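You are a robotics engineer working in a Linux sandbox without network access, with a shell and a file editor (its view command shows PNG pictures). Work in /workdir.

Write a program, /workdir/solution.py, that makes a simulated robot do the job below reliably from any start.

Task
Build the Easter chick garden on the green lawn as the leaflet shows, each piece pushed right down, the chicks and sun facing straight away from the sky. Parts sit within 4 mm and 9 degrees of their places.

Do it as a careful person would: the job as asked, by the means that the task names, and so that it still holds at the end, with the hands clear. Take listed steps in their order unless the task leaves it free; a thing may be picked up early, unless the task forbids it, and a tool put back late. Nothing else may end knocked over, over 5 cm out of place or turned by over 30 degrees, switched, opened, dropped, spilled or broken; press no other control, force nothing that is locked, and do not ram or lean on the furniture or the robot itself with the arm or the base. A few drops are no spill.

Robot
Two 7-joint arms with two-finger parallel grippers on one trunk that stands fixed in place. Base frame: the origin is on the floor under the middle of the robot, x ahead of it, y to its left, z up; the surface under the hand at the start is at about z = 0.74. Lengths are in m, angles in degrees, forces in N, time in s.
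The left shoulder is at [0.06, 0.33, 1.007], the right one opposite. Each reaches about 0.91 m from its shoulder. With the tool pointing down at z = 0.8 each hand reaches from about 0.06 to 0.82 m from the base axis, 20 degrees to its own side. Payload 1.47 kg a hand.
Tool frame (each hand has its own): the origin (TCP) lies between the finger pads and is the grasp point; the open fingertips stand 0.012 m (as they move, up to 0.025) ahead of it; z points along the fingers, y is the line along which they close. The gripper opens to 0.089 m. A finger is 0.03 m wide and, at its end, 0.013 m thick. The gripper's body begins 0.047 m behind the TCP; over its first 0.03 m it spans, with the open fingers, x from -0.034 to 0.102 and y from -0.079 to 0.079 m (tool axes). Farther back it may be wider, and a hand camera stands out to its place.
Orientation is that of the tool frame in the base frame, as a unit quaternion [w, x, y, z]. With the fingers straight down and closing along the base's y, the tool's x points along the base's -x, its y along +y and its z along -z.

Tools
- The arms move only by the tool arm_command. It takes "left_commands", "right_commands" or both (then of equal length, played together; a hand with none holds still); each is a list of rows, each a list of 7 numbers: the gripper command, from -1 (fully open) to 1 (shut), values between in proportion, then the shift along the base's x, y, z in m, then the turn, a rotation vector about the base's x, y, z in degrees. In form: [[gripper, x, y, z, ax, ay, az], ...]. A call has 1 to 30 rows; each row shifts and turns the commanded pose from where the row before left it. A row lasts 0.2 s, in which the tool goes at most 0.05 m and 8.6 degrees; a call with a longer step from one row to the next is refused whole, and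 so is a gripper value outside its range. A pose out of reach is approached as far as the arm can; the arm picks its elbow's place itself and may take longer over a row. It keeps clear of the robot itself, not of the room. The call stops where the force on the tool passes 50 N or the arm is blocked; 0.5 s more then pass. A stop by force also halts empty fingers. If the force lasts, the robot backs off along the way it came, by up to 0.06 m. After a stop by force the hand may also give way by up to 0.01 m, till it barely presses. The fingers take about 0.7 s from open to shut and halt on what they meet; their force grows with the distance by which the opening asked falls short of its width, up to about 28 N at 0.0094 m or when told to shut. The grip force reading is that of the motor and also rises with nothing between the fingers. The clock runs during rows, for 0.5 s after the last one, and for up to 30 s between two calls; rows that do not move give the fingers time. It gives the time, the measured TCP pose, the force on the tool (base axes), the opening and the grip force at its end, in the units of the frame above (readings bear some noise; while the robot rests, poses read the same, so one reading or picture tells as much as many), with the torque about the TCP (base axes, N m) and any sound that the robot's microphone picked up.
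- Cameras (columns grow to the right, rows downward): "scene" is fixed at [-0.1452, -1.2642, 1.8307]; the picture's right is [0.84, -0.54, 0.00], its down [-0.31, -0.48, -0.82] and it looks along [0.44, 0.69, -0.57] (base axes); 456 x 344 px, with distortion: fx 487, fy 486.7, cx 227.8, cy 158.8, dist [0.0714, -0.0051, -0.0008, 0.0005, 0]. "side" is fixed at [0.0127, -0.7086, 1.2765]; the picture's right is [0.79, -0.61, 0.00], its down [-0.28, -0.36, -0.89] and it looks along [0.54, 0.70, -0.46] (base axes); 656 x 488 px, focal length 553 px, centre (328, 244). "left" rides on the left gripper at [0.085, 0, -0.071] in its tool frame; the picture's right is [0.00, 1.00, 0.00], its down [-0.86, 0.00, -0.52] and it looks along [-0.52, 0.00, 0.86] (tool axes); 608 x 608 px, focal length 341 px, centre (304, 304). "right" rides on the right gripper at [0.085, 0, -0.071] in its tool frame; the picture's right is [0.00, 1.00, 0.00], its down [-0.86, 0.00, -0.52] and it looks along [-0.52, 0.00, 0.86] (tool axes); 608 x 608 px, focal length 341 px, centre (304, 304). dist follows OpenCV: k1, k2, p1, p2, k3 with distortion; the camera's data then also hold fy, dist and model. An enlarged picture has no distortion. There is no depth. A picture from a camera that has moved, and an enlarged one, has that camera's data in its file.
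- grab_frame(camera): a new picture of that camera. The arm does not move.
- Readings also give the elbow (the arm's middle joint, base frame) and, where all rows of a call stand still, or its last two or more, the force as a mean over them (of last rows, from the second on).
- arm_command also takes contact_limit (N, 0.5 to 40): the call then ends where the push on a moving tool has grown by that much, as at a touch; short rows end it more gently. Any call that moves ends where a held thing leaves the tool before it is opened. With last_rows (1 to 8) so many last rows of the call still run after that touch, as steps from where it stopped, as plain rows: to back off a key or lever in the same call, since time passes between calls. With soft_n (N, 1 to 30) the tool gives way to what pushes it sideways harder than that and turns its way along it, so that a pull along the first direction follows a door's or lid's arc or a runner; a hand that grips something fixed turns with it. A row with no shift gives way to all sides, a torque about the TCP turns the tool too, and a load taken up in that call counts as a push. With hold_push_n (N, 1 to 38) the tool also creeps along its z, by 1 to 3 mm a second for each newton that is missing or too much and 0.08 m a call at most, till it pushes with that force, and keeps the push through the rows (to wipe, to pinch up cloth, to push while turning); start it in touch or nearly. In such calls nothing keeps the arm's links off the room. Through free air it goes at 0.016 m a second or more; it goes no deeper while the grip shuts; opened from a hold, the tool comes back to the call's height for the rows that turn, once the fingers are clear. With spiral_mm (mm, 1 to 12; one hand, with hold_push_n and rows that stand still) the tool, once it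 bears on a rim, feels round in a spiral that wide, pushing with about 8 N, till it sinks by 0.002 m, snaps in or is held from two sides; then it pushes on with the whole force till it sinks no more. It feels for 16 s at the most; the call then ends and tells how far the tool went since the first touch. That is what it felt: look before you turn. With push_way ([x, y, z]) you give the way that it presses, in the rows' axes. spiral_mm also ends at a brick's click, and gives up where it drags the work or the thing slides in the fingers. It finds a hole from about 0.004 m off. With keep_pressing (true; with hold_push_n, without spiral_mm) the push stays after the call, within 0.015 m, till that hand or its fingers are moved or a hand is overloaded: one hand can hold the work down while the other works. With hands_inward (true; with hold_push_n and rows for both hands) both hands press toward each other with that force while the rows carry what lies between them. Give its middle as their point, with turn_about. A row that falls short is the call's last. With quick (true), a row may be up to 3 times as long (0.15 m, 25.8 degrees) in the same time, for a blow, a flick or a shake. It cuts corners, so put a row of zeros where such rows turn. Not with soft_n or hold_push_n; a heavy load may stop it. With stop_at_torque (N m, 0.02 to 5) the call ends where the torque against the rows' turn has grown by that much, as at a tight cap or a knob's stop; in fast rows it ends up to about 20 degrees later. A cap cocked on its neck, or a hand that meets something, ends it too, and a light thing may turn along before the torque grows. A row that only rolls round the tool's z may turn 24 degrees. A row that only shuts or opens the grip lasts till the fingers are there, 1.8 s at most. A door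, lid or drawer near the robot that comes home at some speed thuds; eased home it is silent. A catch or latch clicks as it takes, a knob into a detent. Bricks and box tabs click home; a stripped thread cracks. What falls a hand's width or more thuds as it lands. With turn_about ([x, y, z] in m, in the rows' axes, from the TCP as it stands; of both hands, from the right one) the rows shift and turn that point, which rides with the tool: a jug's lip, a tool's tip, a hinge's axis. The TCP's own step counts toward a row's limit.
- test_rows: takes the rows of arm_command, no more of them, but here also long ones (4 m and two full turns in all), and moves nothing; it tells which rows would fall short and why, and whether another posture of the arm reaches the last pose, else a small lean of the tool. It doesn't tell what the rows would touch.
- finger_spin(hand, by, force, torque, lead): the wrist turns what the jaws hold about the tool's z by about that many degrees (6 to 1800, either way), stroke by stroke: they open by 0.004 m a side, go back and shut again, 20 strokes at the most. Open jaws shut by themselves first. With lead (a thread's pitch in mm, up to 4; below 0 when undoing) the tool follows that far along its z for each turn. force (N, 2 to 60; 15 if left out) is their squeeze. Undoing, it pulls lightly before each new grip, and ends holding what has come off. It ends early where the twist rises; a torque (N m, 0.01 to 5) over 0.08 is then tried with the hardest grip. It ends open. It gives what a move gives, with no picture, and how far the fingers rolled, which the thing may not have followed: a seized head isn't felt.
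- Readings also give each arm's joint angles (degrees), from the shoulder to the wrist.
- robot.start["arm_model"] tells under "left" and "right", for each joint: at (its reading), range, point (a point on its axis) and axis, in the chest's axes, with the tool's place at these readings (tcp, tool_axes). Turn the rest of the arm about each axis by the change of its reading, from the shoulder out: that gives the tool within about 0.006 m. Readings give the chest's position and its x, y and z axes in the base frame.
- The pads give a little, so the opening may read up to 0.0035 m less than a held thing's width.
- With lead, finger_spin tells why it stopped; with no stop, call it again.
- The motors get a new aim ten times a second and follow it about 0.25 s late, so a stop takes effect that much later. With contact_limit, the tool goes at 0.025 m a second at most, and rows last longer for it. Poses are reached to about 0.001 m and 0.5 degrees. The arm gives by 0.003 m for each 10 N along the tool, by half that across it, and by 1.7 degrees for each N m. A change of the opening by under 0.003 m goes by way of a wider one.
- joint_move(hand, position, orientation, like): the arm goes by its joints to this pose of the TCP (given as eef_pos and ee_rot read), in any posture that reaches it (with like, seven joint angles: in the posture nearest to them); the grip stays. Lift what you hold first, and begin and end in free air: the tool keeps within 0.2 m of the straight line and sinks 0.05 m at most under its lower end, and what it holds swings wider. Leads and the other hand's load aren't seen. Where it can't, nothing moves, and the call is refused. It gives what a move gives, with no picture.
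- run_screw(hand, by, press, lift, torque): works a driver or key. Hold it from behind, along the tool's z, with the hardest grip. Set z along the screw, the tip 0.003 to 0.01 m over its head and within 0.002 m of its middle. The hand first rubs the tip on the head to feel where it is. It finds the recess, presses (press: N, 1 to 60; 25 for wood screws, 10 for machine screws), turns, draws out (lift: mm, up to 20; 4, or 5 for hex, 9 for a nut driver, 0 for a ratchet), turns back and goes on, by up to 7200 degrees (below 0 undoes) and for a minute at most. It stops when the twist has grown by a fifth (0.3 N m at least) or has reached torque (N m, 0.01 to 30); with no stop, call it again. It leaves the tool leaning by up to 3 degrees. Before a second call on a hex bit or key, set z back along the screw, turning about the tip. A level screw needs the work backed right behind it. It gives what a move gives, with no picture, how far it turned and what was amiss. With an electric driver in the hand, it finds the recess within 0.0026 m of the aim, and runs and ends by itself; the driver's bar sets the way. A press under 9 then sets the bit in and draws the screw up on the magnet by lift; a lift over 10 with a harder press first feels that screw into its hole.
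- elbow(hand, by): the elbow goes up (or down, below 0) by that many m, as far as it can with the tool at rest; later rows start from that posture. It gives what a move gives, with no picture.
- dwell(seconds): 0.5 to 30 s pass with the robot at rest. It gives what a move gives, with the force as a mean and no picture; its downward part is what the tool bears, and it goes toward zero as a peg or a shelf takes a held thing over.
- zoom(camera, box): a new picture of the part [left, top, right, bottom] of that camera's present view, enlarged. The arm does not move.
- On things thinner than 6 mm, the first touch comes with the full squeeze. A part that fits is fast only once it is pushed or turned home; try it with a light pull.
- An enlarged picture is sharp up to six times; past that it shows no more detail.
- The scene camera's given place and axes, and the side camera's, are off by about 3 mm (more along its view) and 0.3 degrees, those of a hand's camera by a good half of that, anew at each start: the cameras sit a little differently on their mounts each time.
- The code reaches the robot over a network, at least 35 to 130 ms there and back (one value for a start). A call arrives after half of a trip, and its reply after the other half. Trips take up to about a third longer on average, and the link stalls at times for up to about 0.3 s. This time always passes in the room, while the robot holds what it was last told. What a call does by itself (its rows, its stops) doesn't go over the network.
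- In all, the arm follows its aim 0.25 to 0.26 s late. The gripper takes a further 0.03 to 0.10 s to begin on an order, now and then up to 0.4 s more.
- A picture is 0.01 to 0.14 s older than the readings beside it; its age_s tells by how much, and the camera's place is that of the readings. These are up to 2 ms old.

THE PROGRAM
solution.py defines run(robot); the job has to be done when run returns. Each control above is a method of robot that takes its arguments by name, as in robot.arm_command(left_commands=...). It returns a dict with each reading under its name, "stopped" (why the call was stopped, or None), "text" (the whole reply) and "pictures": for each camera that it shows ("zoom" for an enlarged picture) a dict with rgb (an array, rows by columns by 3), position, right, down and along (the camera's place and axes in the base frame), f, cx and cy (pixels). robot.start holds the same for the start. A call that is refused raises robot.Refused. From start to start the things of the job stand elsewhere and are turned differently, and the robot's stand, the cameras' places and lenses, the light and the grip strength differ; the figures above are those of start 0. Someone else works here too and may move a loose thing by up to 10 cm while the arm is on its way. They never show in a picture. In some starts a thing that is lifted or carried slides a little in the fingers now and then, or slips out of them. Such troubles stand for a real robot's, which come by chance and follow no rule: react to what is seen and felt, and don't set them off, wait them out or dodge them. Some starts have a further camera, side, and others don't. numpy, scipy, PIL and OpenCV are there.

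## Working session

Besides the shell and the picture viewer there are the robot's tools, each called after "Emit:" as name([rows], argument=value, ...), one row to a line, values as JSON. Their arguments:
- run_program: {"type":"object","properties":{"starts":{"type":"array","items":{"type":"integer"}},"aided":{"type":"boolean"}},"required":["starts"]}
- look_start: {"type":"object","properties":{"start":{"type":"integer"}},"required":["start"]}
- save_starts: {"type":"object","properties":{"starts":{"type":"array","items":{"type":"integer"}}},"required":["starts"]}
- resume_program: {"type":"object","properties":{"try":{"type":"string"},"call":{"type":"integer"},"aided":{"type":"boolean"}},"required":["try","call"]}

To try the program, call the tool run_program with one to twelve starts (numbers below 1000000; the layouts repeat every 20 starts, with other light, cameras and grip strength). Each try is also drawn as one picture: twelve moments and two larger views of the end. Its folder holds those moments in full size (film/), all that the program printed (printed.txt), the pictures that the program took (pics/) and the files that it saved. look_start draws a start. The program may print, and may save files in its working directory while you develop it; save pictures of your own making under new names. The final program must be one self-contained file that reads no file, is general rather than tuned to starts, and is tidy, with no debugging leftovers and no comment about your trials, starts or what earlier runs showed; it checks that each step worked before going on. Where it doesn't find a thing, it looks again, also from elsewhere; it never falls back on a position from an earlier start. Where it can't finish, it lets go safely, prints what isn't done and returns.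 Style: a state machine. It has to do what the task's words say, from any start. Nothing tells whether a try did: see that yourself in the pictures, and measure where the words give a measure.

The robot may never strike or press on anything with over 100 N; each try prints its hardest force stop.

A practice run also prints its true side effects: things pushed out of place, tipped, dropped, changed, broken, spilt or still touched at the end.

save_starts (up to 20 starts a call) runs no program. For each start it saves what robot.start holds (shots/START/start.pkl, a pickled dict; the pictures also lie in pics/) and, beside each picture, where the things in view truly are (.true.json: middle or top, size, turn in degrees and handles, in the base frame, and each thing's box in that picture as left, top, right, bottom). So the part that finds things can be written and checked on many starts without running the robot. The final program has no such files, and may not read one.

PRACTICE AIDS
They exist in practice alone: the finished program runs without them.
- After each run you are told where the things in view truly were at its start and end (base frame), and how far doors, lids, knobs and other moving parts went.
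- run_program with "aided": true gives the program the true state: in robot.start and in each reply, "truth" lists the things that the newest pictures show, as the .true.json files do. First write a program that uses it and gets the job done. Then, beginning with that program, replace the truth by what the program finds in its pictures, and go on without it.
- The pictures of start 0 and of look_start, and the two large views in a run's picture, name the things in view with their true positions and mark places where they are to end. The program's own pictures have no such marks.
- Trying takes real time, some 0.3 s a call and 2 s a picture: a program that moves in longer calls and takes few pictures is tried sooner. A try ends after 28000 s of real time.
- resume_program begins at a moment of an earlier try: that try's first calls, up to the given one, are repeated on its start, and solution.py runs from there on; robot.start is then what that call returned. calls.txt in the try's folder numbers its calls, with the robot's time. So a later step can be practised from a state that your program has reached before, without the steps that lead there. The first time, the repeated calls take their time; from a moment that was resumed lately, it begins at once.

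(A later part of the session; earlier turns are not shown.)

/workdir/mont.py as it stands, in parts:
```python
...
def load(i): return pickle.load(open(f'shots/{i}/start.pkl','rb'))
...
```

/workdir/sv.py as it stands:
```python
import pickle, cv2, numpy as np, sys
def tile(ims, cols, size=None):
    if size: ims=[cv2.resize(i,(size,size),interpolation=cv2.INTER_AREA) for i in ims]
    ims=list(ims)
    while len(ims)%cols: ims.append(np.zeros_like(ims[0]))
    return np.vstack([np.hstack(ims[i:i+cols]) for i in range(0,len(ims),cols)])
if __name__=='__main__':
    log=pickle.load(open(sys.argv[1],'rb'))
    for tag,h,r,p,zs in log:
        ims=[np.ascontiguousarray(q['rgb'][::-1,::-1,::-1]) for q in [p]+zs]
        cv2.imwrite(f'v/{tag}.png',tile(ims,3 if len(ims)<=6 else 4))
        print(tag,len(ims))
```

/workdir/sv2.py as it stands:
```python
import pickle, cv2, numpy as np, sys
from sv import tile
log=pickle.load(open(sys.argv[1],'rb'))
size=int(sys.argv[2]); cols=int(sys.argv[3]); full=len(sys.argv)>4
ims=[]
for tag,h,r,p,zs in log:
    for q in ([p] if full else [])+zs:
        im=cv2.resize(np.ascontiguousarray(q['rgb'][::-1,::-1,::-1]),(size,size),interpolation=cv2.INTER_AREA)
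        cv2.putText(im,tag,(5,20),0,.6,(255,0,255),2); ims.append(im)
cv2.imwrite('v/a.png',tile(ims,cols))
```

```bash
cd /workdir && python3 - <<'E'
import pickle, numpy as np
for s in range(20):
    d=pickle.load(open(f'shots/{s}/start.pkl','rb'))
    print(s,d['left_eef_pos'],d['right_eef_pos'],d['left_ee_rot'],d['right_ee_rot'],d.get('chest position'),d.get('chest axes')[0],[ (k,round(p['f'],1),p['cx'],p['cy'],p.get('dist')) for k,p in d['pictures'].items() if k in('left','right')])
d=pickle.load(open(f'shots/0/start.pkl','rb'))
print(d.keys())
print(d['arm_model'])
print(d['text'])
E
```

```text
0 [0.4295, 0.1723, 1.0298] [0.365, -0.1421, 1.0889] [0.0, 0.0, 1.0, 0.0] [0.0, 0.0, 1.0, 0.0] [-0.0, 0.0002, 1.0071] [1.0, 0.0004, 0.0] [('right', 341.1, 304.0, 304.0, None), ('left', 341.1, 304.0, 304.0, None)]
1 [0.3548, 0.1657, 1.1049] [0.4388, -0.1469, 1.0277] [0.0, 0.0, 1.0, 0.0] [0.0, 0.0, 1.0, 0.0] [0.0002, 0.0, 1.007] [1.0, 0.0004, 0.0] [('right', 341.1, 304.0, 304.0, None), ('left', 341.1, 304.0, 304.0, None)]
2 [0.3672, 0.1361, 1.0831] [0.4373, -0.152, 1.058] [0.0, 0.0, 1.0, 0.0] [0.001, 0.0, 1.0, 0.0] [-0.0, -0.0, 1.0071] [1.0, 0.0004, 0.0] [('right', 341.1, 304.0, 304.0, None), ('left', 341.1, 304.0, 304.0, None)]
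3 [0.4084, 0.2175, 1.1006] [0.4441, -0.1303, 1.0073] [0.0, 0.0, 1.0, 0.0] [0.0, 0.0, 1.0, 0.0] [0.0001, 0.0001, 1.007] [1.0, 0.0, 0.0] [('right', 341.1, 304.0, 304.0, None), ('left', 341.1, 304.0, 304.0, None)]
4 [0.4294, 0.1726, 1.0165] [0.3753, -0.1123, 1.0795] [0.0, 0.0, 1.0, 0.0] [0.0, 0.0, 1.0, 0.0] [0.0002, -0.0, 1.0071] [1.0, 0.0004, 0.0] [('right', 341.1, 304.0, 304.0, None), ('left', 341.1, 304.0, 304.0, None)]
5 [0.4225, 0.189, 1.0083] [0.4316, -0.1674, 1.0132] [0.0, 0.0, 1.0, 0.0] [0.0, 0.0, 1.0, 0.0] [0.0002, 0.0001, 1.0069] [1.0, 0.0004, 0.0] [('right', 341.1, 304.0, 304.0, None), ('left', 341.1, 304.0, 304.0, None)]
6 [0.417, 0.2006, 1.0348] [0.4299, -0.1715, 1.0461] [0.0, 0.0, 1.0, 0.0] [0.001, 0.0, 1.0, 0.0] [-0.0001, 0.0001, 1.0069] [1.0, 0.0004, 0.0] [('right', 341.1, 304.0, 304.0, None), ('left', 341.1, 304.0, 304.0, None)]
7 [0.4104, 0.2141, 1.0818] [0.4458, -0.1241, 1.0069] [0.0, 0.0, 1.0, 0.0] [0.0, 0.0, 1.0, 0.0] [0.0001, -0.0002, 1.0068] [1.0, 0.0, 0.0] [('right', 341.1, 304.0, 304.0, None), ('left', 341.1, 304.0, 304.0, None)]
8 [0.3397, 0.6168, 1.0958] [0.4273, -0.1775, 1.0019] [0.0, 0.0, 1.0, 0.0] [0.0, 0.0, 1.0, 0.0] [-0.0, 0.0003, 1.007] [1.0, 0.0004, 0.0] [('right', 341.1, 304.0, 304.0, None), ('left', 341.1, 304.0, 304.0, None)]
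9 [0.5394, 0.3028, 1.003] [0.3697, -0.129, 1.0914] [0.001, -0.001, 1.0, 0.0] [0.0, 0.0, 1.0, 0.0] [-0.0, 0.0001, 1.0069] [1.0, 0.0004, 0.0] [('right', 341.1, 304.0, 304.0, None), ('left', 341.1, 304.0, 304.0, None)]
10 [0.4257, 0.1813, 1.0797] [0.3778, -0.103, 1.068] [0.0, 0.0, 1.0, 0.0] [0.0, 0.0, 1.0, 0.0] [0.0, 0.0, 1.007] [1.0, 0.0004, 0.0] [('right', 341.1, 304.0, 304.0, None), ('left', 341.1, 304.0, 304.0, None)]
11 [0.4007, 0.2318, 1.0732] [0.3547, -0.1662, 1.1051] [0.0, 0.0, 1.0, 0.0] [0.0, 0.0, 1.0, 0.0] [-0.0002, -0.0, 1.007] [1.0, 0.0, 0.0] [('right', 341.1, 304.0, 304.0, None), ('left', 341.1, 304.0, 304.0, None)]
12 [0.4311, 0.1684, 1.0679] [0.429, -0.174, 1.0446] [0.0, 0.0, 1.0, 0.0] [0.001, 0.0, 1.0, 0.0] [-0.0002, 0.0, 1.007] [1.0, 0.0004, 0.0] [('right', 341.1, 304.0, 304.0, None), ('left', 341.1, 304.0, 304.0, None)]
13 [0.3963, 0.2389, 1.1061] [0.4463, -0.123, 1.0489] [0.0, 0.0, 1.0, 0.0] [0.0, 0.0, 1.0, 0.0] [-0.0001, -0.0001, 1.0071] [1.0, 0.0, 0.0] [('right', 341.1, 304.0, 304.0, None), ('left', 341.1, 304.0, 304.0, None)]
14 [0.4656, 0.2619, 0.9993] [0.4264, -0.1797, 1.0322] [0.001, -0.001, 1.0, 0.0] [0.0, 0.0, 1.0, 0.0] [-0.0002, 0.0001, 1.0069] [1.0, 0.0004, 0.0] [('right', 341.1, 304.0, 304.0, None), ('left', 341.1, 304.0, 304.0, None)]
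15 [0.4269, 0.1791, 1.0746] [0.423, -0.188, 1.0543] [0.0, 0.0, 1.0, 0.0] [0.001, 0.0, 1.0, 0.0] [-0.0001, 0.0, 1.0069] [1.0, 0.0004, 0.0] [('right', 341.1, 304.0, 304.0, None), ('left', 341.1, 304.0, 304.0, None)]
16 [0.3963, 0.2389, 1.1044] [0.4308, -0.1697, 1.0722] [0.0, 0.0, 1.0, 0.0] [0.001, 0.0, 1.0, 0.0] [0.0, 0.0002, 1.0069] [1.0, 0.0004, 0.0] [('right', 341.1, 304.0, 304.0, None), ('left', 341.1, 304.0, 304.0, None)]
17 [0.3397, 0.6164, 1.0914] [0.3777, -0.1032, 1.1025] [0.0, 0.0, 1.0, 0.0] [0.0, 0.0, 1.0, 0.0] [0.0, -0.0, 1.0068] [1.0, 0.0, 0.0] [('right', 341.1, 304.0, 304.0, None), ('left', 341.1, 304.0, 304.0, None)]
18 [0.4341, 0.1603, 1.0725] [0.4167, -0.2012, 1.0236] [0.0, 0.0, 1.0, 0.0] [0.0, 0.0, 1.0, 0.0] [-0.0, -0.0002, 1.0072] [1.0, 0.0004, 0.0] [('right', 341.1, 304.0, 304.0, None), ('left', 341.1, 304.0, 304.0, None)]
19 [0.3506, 0.174, 1.1063] [0.3756, -0.1107, 1.0872] [0.0, 0.0, 1.0, 0.0] [0.0, 0.0, 1.0, 0.0] [0.0, -0.0, 1.007] [1.0, 0.0, 0.0] [('right', 341.1, 304.0, 304.0, None), ('left', 341.1, 304.0, 304.0, None)]
dict_keys(['stopped', 'text', 'clock', 'left_eef_pos', 'left_ee_rot', 'left_ft_force', 'left_torque', 'left_finger_gap', 'left_grip_force', 'left_joint angles', 'left_elbow', 'right_eef_pos', 'right_ee_rot', 'right_ft_force', 'right_torque', 'right_finger_gap', 'right_grip_force', 'right_joint angles', 'right_elbow', 'chest position', 'chest axes', 'pictures', 'arm_model'])
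{'left': {'at': [39.34, -15.37, -14.4, 121.96, -3.95, 72.99, -153.38], 'range': [[-175.0, 175.0], [-116.0, 118.0], [-175.0, 175.0], [-3.0, 181.0], [-175.0, 175.0], [-95.0, 178.0], [-175.0, 175.0]], 'point': [[0.06, 0.33, 0.0], [0.06, 0.33, 0.0], [-0.0001, 0.3792, 0.2825], [0.0461, 0.3583, 0.296], [0.3616, 0.2063, 0.2697], [0.3616, 0.2063, 0.2697], [0.4295, 0.1722, 0.1727]], 'axis': [[0.0, 0.0, -1.0], [0.634, 0.7734, 0.0], [0.205, -0.1681, -0.9642], [0.4287, 0.9011, -0.0659], [-0.855, 0.4282, 0.2926], [0.4478, 0.8942, 0.0], [0.0001, 0.0, 1.0]], 'slides': [False, False, False, False, False, False, False], 'tcp': [0.4295, 0.1722, 0.0229], 'tool_axes': [[-1.0, -0.0003, 0.0001], [-0.0003, 1.0, 0.0], [-0.0001, 0.0, -1.0]]}, 'right': {'at': [59.06, -25.26, -21.23, 119.39, -8.94, 84.42, -139.45], 'range': [[-175.0, 175.0], [-116.0, 118.0], [-175.0, 175.0], [-3.0, 181.0], [-175.0, 175.0], [-95.0, 178.0], [-175.0, 175.0]], 'point': [[0.06, -0.33, 0.0], [0.06, -0.33, 0.0], [-0.0043, -0.4372, 0.265], [0.0348, -0.4091, 0.2859], [0.3072, -0.1916, 0.3288], [0.3072, -0.1916, 0.3288], [0.3649, -0.1422, 0.2318]], 'axis': [[0.0, 0.0, 1.0], [-0.8577, 0.5142, 0.0], [-0.2194, -0.366, 0.9044], [-0.6311, 0.7602, 0.1545], [0.756, 0.6474, -0.0972], [-0.6504, 0.7596, -0.0001], [0.0001, 0.0, -1.0]], 'slides': [False, False, False, False, False, False, False], 'tcp': [0.3649, -0.1422, 0.082], 'tool_axes': [[-1.0, -0.0004, -0.0001], [-0.0004, 1.0, 0.0], [0.0001, 0.0, -1.0]]}}
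clock: 0.0
left_eef_pos: [0.4295, 0.1723, 1.0298]
left_ee_rot: [0.0, 0.0, 1.0, 0.0]
left_ft_force: [-0.9, 0.8, -0.7]
left_torque: [0.01, -0.02, -0.01]
left_finger_gap: 0.0887
left_grip_force: 0.0
left_joint angles: [39.3, -15.4, -14.4, 122.0, -4.0, 73.0, -153.4]
left_elbow: [0.0455, 0.3586, 1.3031]
right_eef_pos: [0.365, -0.1421, 1.0889]
right_ee_rot: [0.0, 0.0, 1.0, 0.0]
right_ft_force: [-0.6, -0.4, 1.1]
right_torque: [-0.01, -0.01, 0.0]
right_finger_gap: 0.0887
right_grip_force: 0.1
right_joint angles: [59.1, -25.3, -21.2, 119.4, -8.9, 84.4, -139.4]
right_elbow: [0.0382, -0.4097, 1.2923]
chest position: [-0.0, 0.0002, 1.0071]
chest axes: [[1.0, 0.0004, 0.0], [-0.0004, 1.0, 0.0], [0.0, 0.0, 1.0]]
```

```bash
cd /workdir && python3 sv2.py runs/004_start4/survey.pkl 400 5 full && python3 - <<'E'
import pickle
log=pickle.load(open('runs/004_start4/survey.pkl','rb'))
for tag,h,r,p,zs in log: print(tag,h,r[h+'_eef_pos'],r[h+'_ee_rot'],len(zs),p['position'], [k for k in p.keys()])
import cv2, numpy as np
from sv import tile
cv2.imwrite('v/a.png',tile([np.ascontiguousarray(p['rgb'][::-1,::-1,::-1]) for tag,h,r,p,zs in log],3))
E
ls runs/002_start0 runs/003* runs/003*/pics
```

```text
lawn0 right [0.6049, -0.0201, 0.99] [0.0, 0.0, 1.0, 0.0] 4 [ 0.5197 -0.0206  1.0611] ['position', 'right', 'down', 'along', 'f', 'cx', 'cy', 'age_s', 'rgb']
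lawn-90 right [0.5795, -0.0456, 0.9878] [0.0, 0.707, 0.708, 0.0] 4 [0.5794 0.0392 1.0593] ['position', 'right', 'down', 'along', 'f', 'cx', 'cy', 'age_s', 'rgb']
lawn-180 right [0.5557, -0.02, 0.9892] [-0.002, 1.0, 0.0, 0.001] 4 [ 0.6404 -0.0206  1.0603] ['position', 'right', 'down', 'along', 'f', 'cx', 'cy', 'age_s', 'rgb']
rtray right [0.5655, -0.3309, 0.9602] [0.0, 0.002, 1.0, -0.001] 7 [ 0.4802 -0.3304  1.0317] ['position', 'right', 'down', 'along', 'f', 'cx', 'cy', 'age_s', 'rgb']
rtray_low right [0.3834, -0.3302, 0.891] [0.229, 0.002, 0.973, 0.002] 3 [ 0.2756 -0.3301  0.9168] ['position', 'right', 'down', 'along', 'f', 'cx', 'cy', 'age_s', 'rgb']
ltray left [0.5637, 0.2502, 1.0007] [0.0, 0.0, 1.0, 0.0] 5 [0.479  0.2508 1.0703] ['position', 'right', 'down', 'along', 'f', 'cx', 'cy', 'age_s', 'rgb']
ltray_low left [0.3608, 0.2001, 0.8787] [0.258, 0.0, 0.966, -0.001] 5 [0.2523 0.2004 0.8967] ['position', 'right', 'down', 'along', 'f', 'cx', 'cy', 'age_s', 'rgb']
ltray_side left [0.5804, 0.09, 0.9304] [0.182, -0.682, 0.685, 0.181] 6 [ 0.5804 -0.0186  0.9488] ['position', 'right', 'down', 'along', 'f', 'cx', 'cy', 'age_s', 'rgb']
ltray_back left [0.7146, 0.2144, 1.0292] [0.002, 1.0, -0.001, 0.001] 5 [0.8001 0.2149 1.0994] ['position', 'right', 'down', 'along', 'f', 'cx', 'cy', 'age_s', 'rgb']
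runs/002_start0:
calls.txt
film
film.png
pics
printed.txt
solution.py

runs/003_start4:
calls.txt
film
film.png
pics
printed.txt
solution.py

runs/003_start4/pics:
000_left.json
000_left.png
000_right.json
000_right.png
000_scene.json
000_scene.png
000_side.json
000_side.png
003_right.json
003_right.png
004_zoom.json
004_zoom.png
005_zoom.json
005_zoom.png
006_zoom.json
006_zoom.png
007_zoom.json
007_zoom.png
008_zoom.json
008_zoom.png
009_zoom.json
009_zoom.png
010_zoom.json
010_zoom.png
011_zoom.json
011_zoom.png
012_zoom.json
012_zoom.png
```

View /workdir/v/a.png

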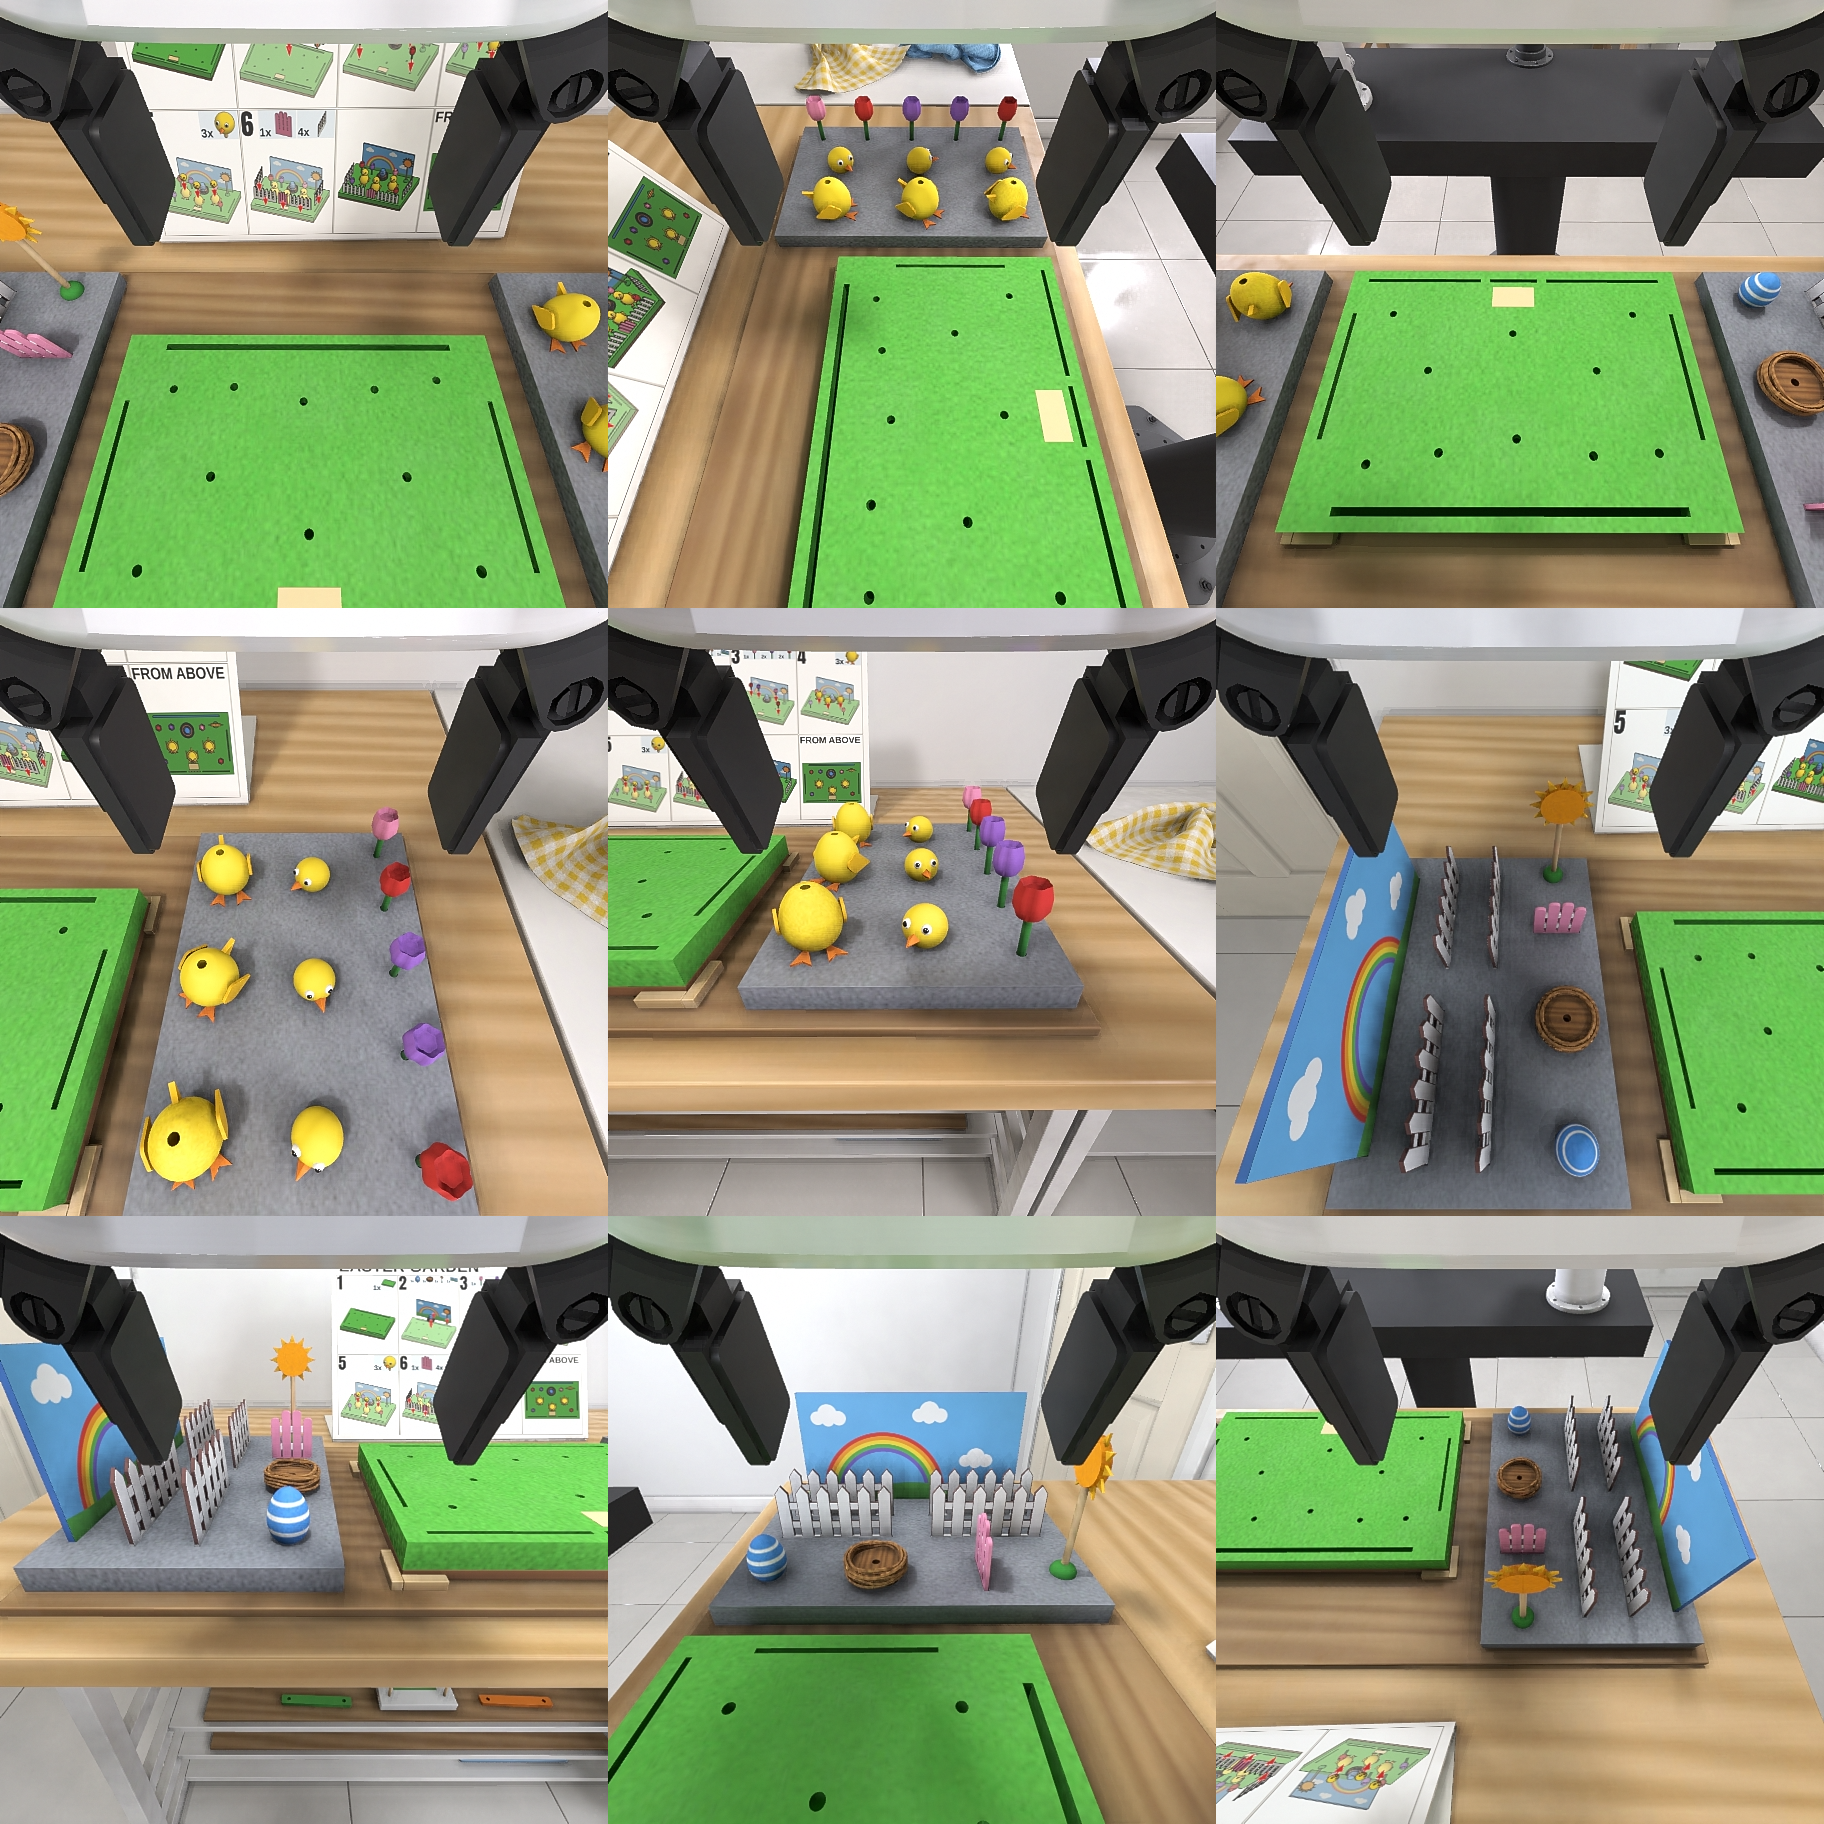

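```bash
cd /workdir && cat runs/003_start4/solution.py | tail -30; python3 - <<'E'
import cv2, numpy as np, glob
from sv import tile
fs=sorted(glob.glob('runs/003_start4/pics/*zoom.png'))
ims=[np.ascontiguousarray(cv2.imread(f)[::-1,::-1]) for f in ['runs/003_start4/pics/003_right.png']+fs]
print([i.shape for i in ims])
cv2.imwrite('v/a.png',tile(ims,4,500))
E
```

```text
class Bot:
    def __init__(s, robot):
        s.r = robot; s.last = robot.start; s.g = {'left': -1, 'right': -1}; s.n = 0
    def pos(s, h): return np.array(s.last[h + '_eef_pos'])
    def rot(s, h): return q2r(s.last[h + '_ee_rot'])
    def cmd(s, h, rows, **k):
        s.last = s.r.arm_command(**{h + '_commands': [[float(x) for x in r] for r in rows]}, **k)
        return s.last
    def move(s, h, p, R=None, g=None, step=0.04, astep=8, **k):
        if g is not None: s.g[h] = g
        d = np.array(p) - s.pos(h)
        rv = np.zeros(3) if R is None else (R * s.rot(h).inv()).as_rotvec(degrees=True)
        n = int(max(1, np.ceil(np.linalg.norm(d) / step), np.ceil(np.linalg.norm(rv) / astep)))
        rows = [[s.g[h], *(d / n), *(rv / n)]] * n
        for i in range(0, n, 30):
            r = s.cmd(h, rows[i:i + 30], **k)
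            if r['stopped']: break
        print('move', h, np.round(p, 4), 'err mm', np.round((s.pos(h) - p) * 1000, 1), 'aerr', None if R is None else np.round((R.inv()*s.rot(h)).as_rotvec(degrees=True),2), r['stopped'], r[h+'_joint angles'], r[h+'_ft_force'], r['clock'], list(r['pictures']))
        return r
def run(robot):
    b = Bot(robot)
    b.move('left', [0.40, 0.35, 1.08], down())
    r = b.move('right', [0.65, -0.1, 1.05], down(0, 45))
    print(r['text'])
    r = robot.grab_frame(camera='right')
    print(r['text'], r.keys())
    for y in (60, 170):
        for x in (90, 190, 290, 390):
            robot.zoom(camera='right', box=[x, y, x + 140, y + 140])
    robot.zoom(camera='right', box=[70, 30, 540, 400])
[(608, 608, 3), (608, 608, 3), (608, 608, 3), (608, 608, 3), (608, 608, 3), (608, 608, 3), (608, 608, 3), (608, 608, 3), (608, 608, 3), (608, 608, 3)]
```

View /workdir/v/a.png

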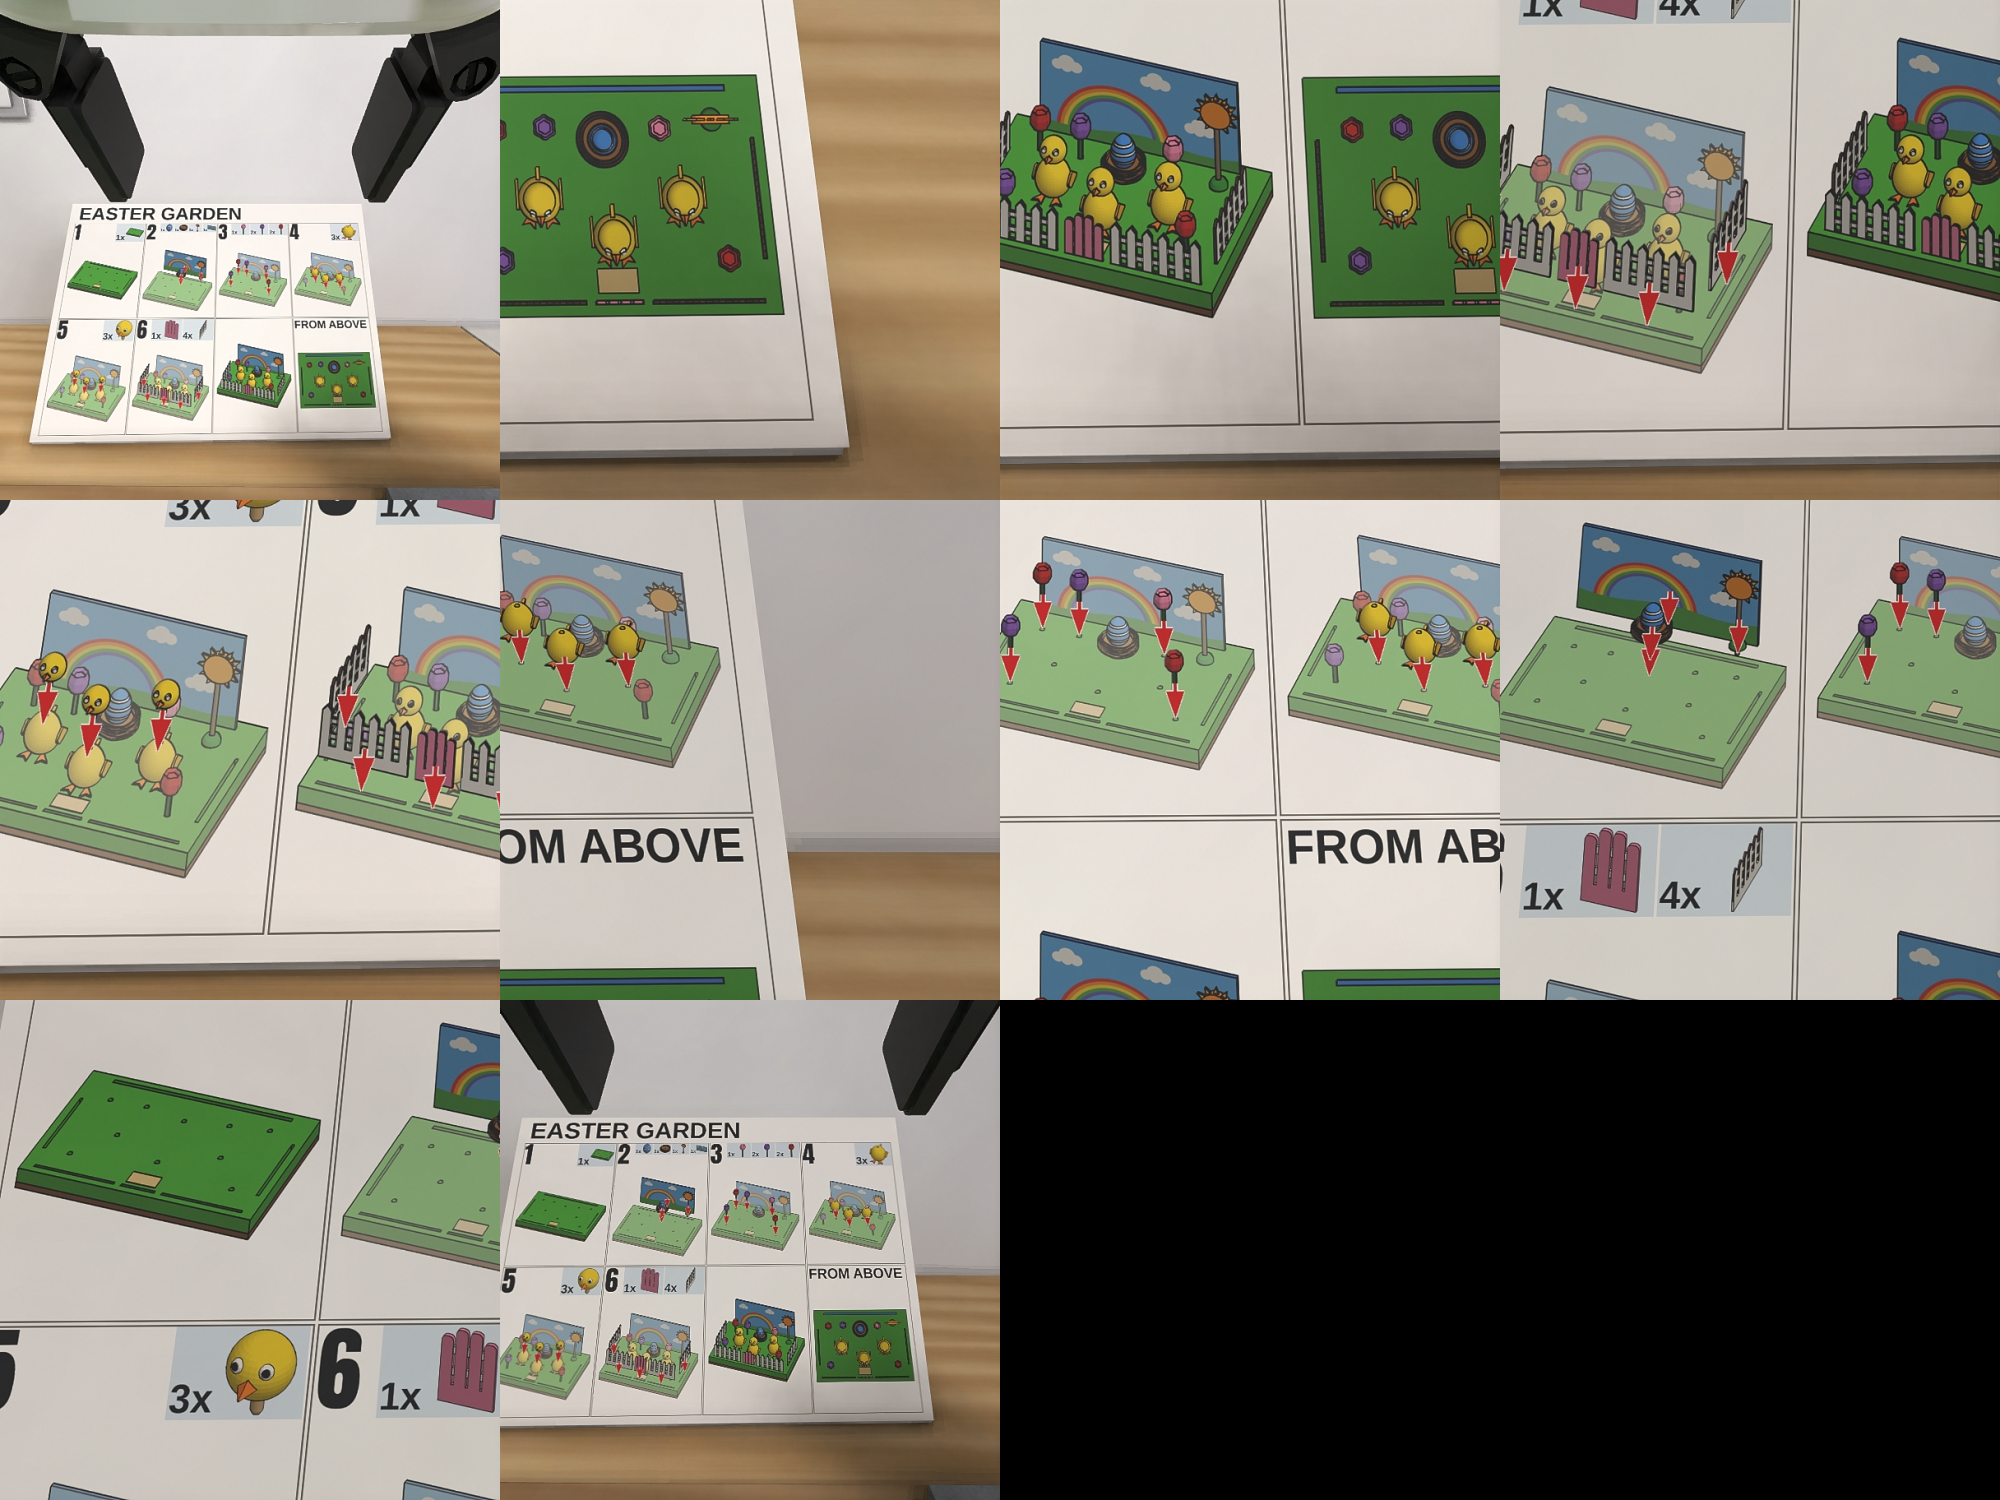

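```bash
cd /workdir && python3 sv2.py runs/009_start4/survey.pkl 480 4
```

```text
(no output)
```

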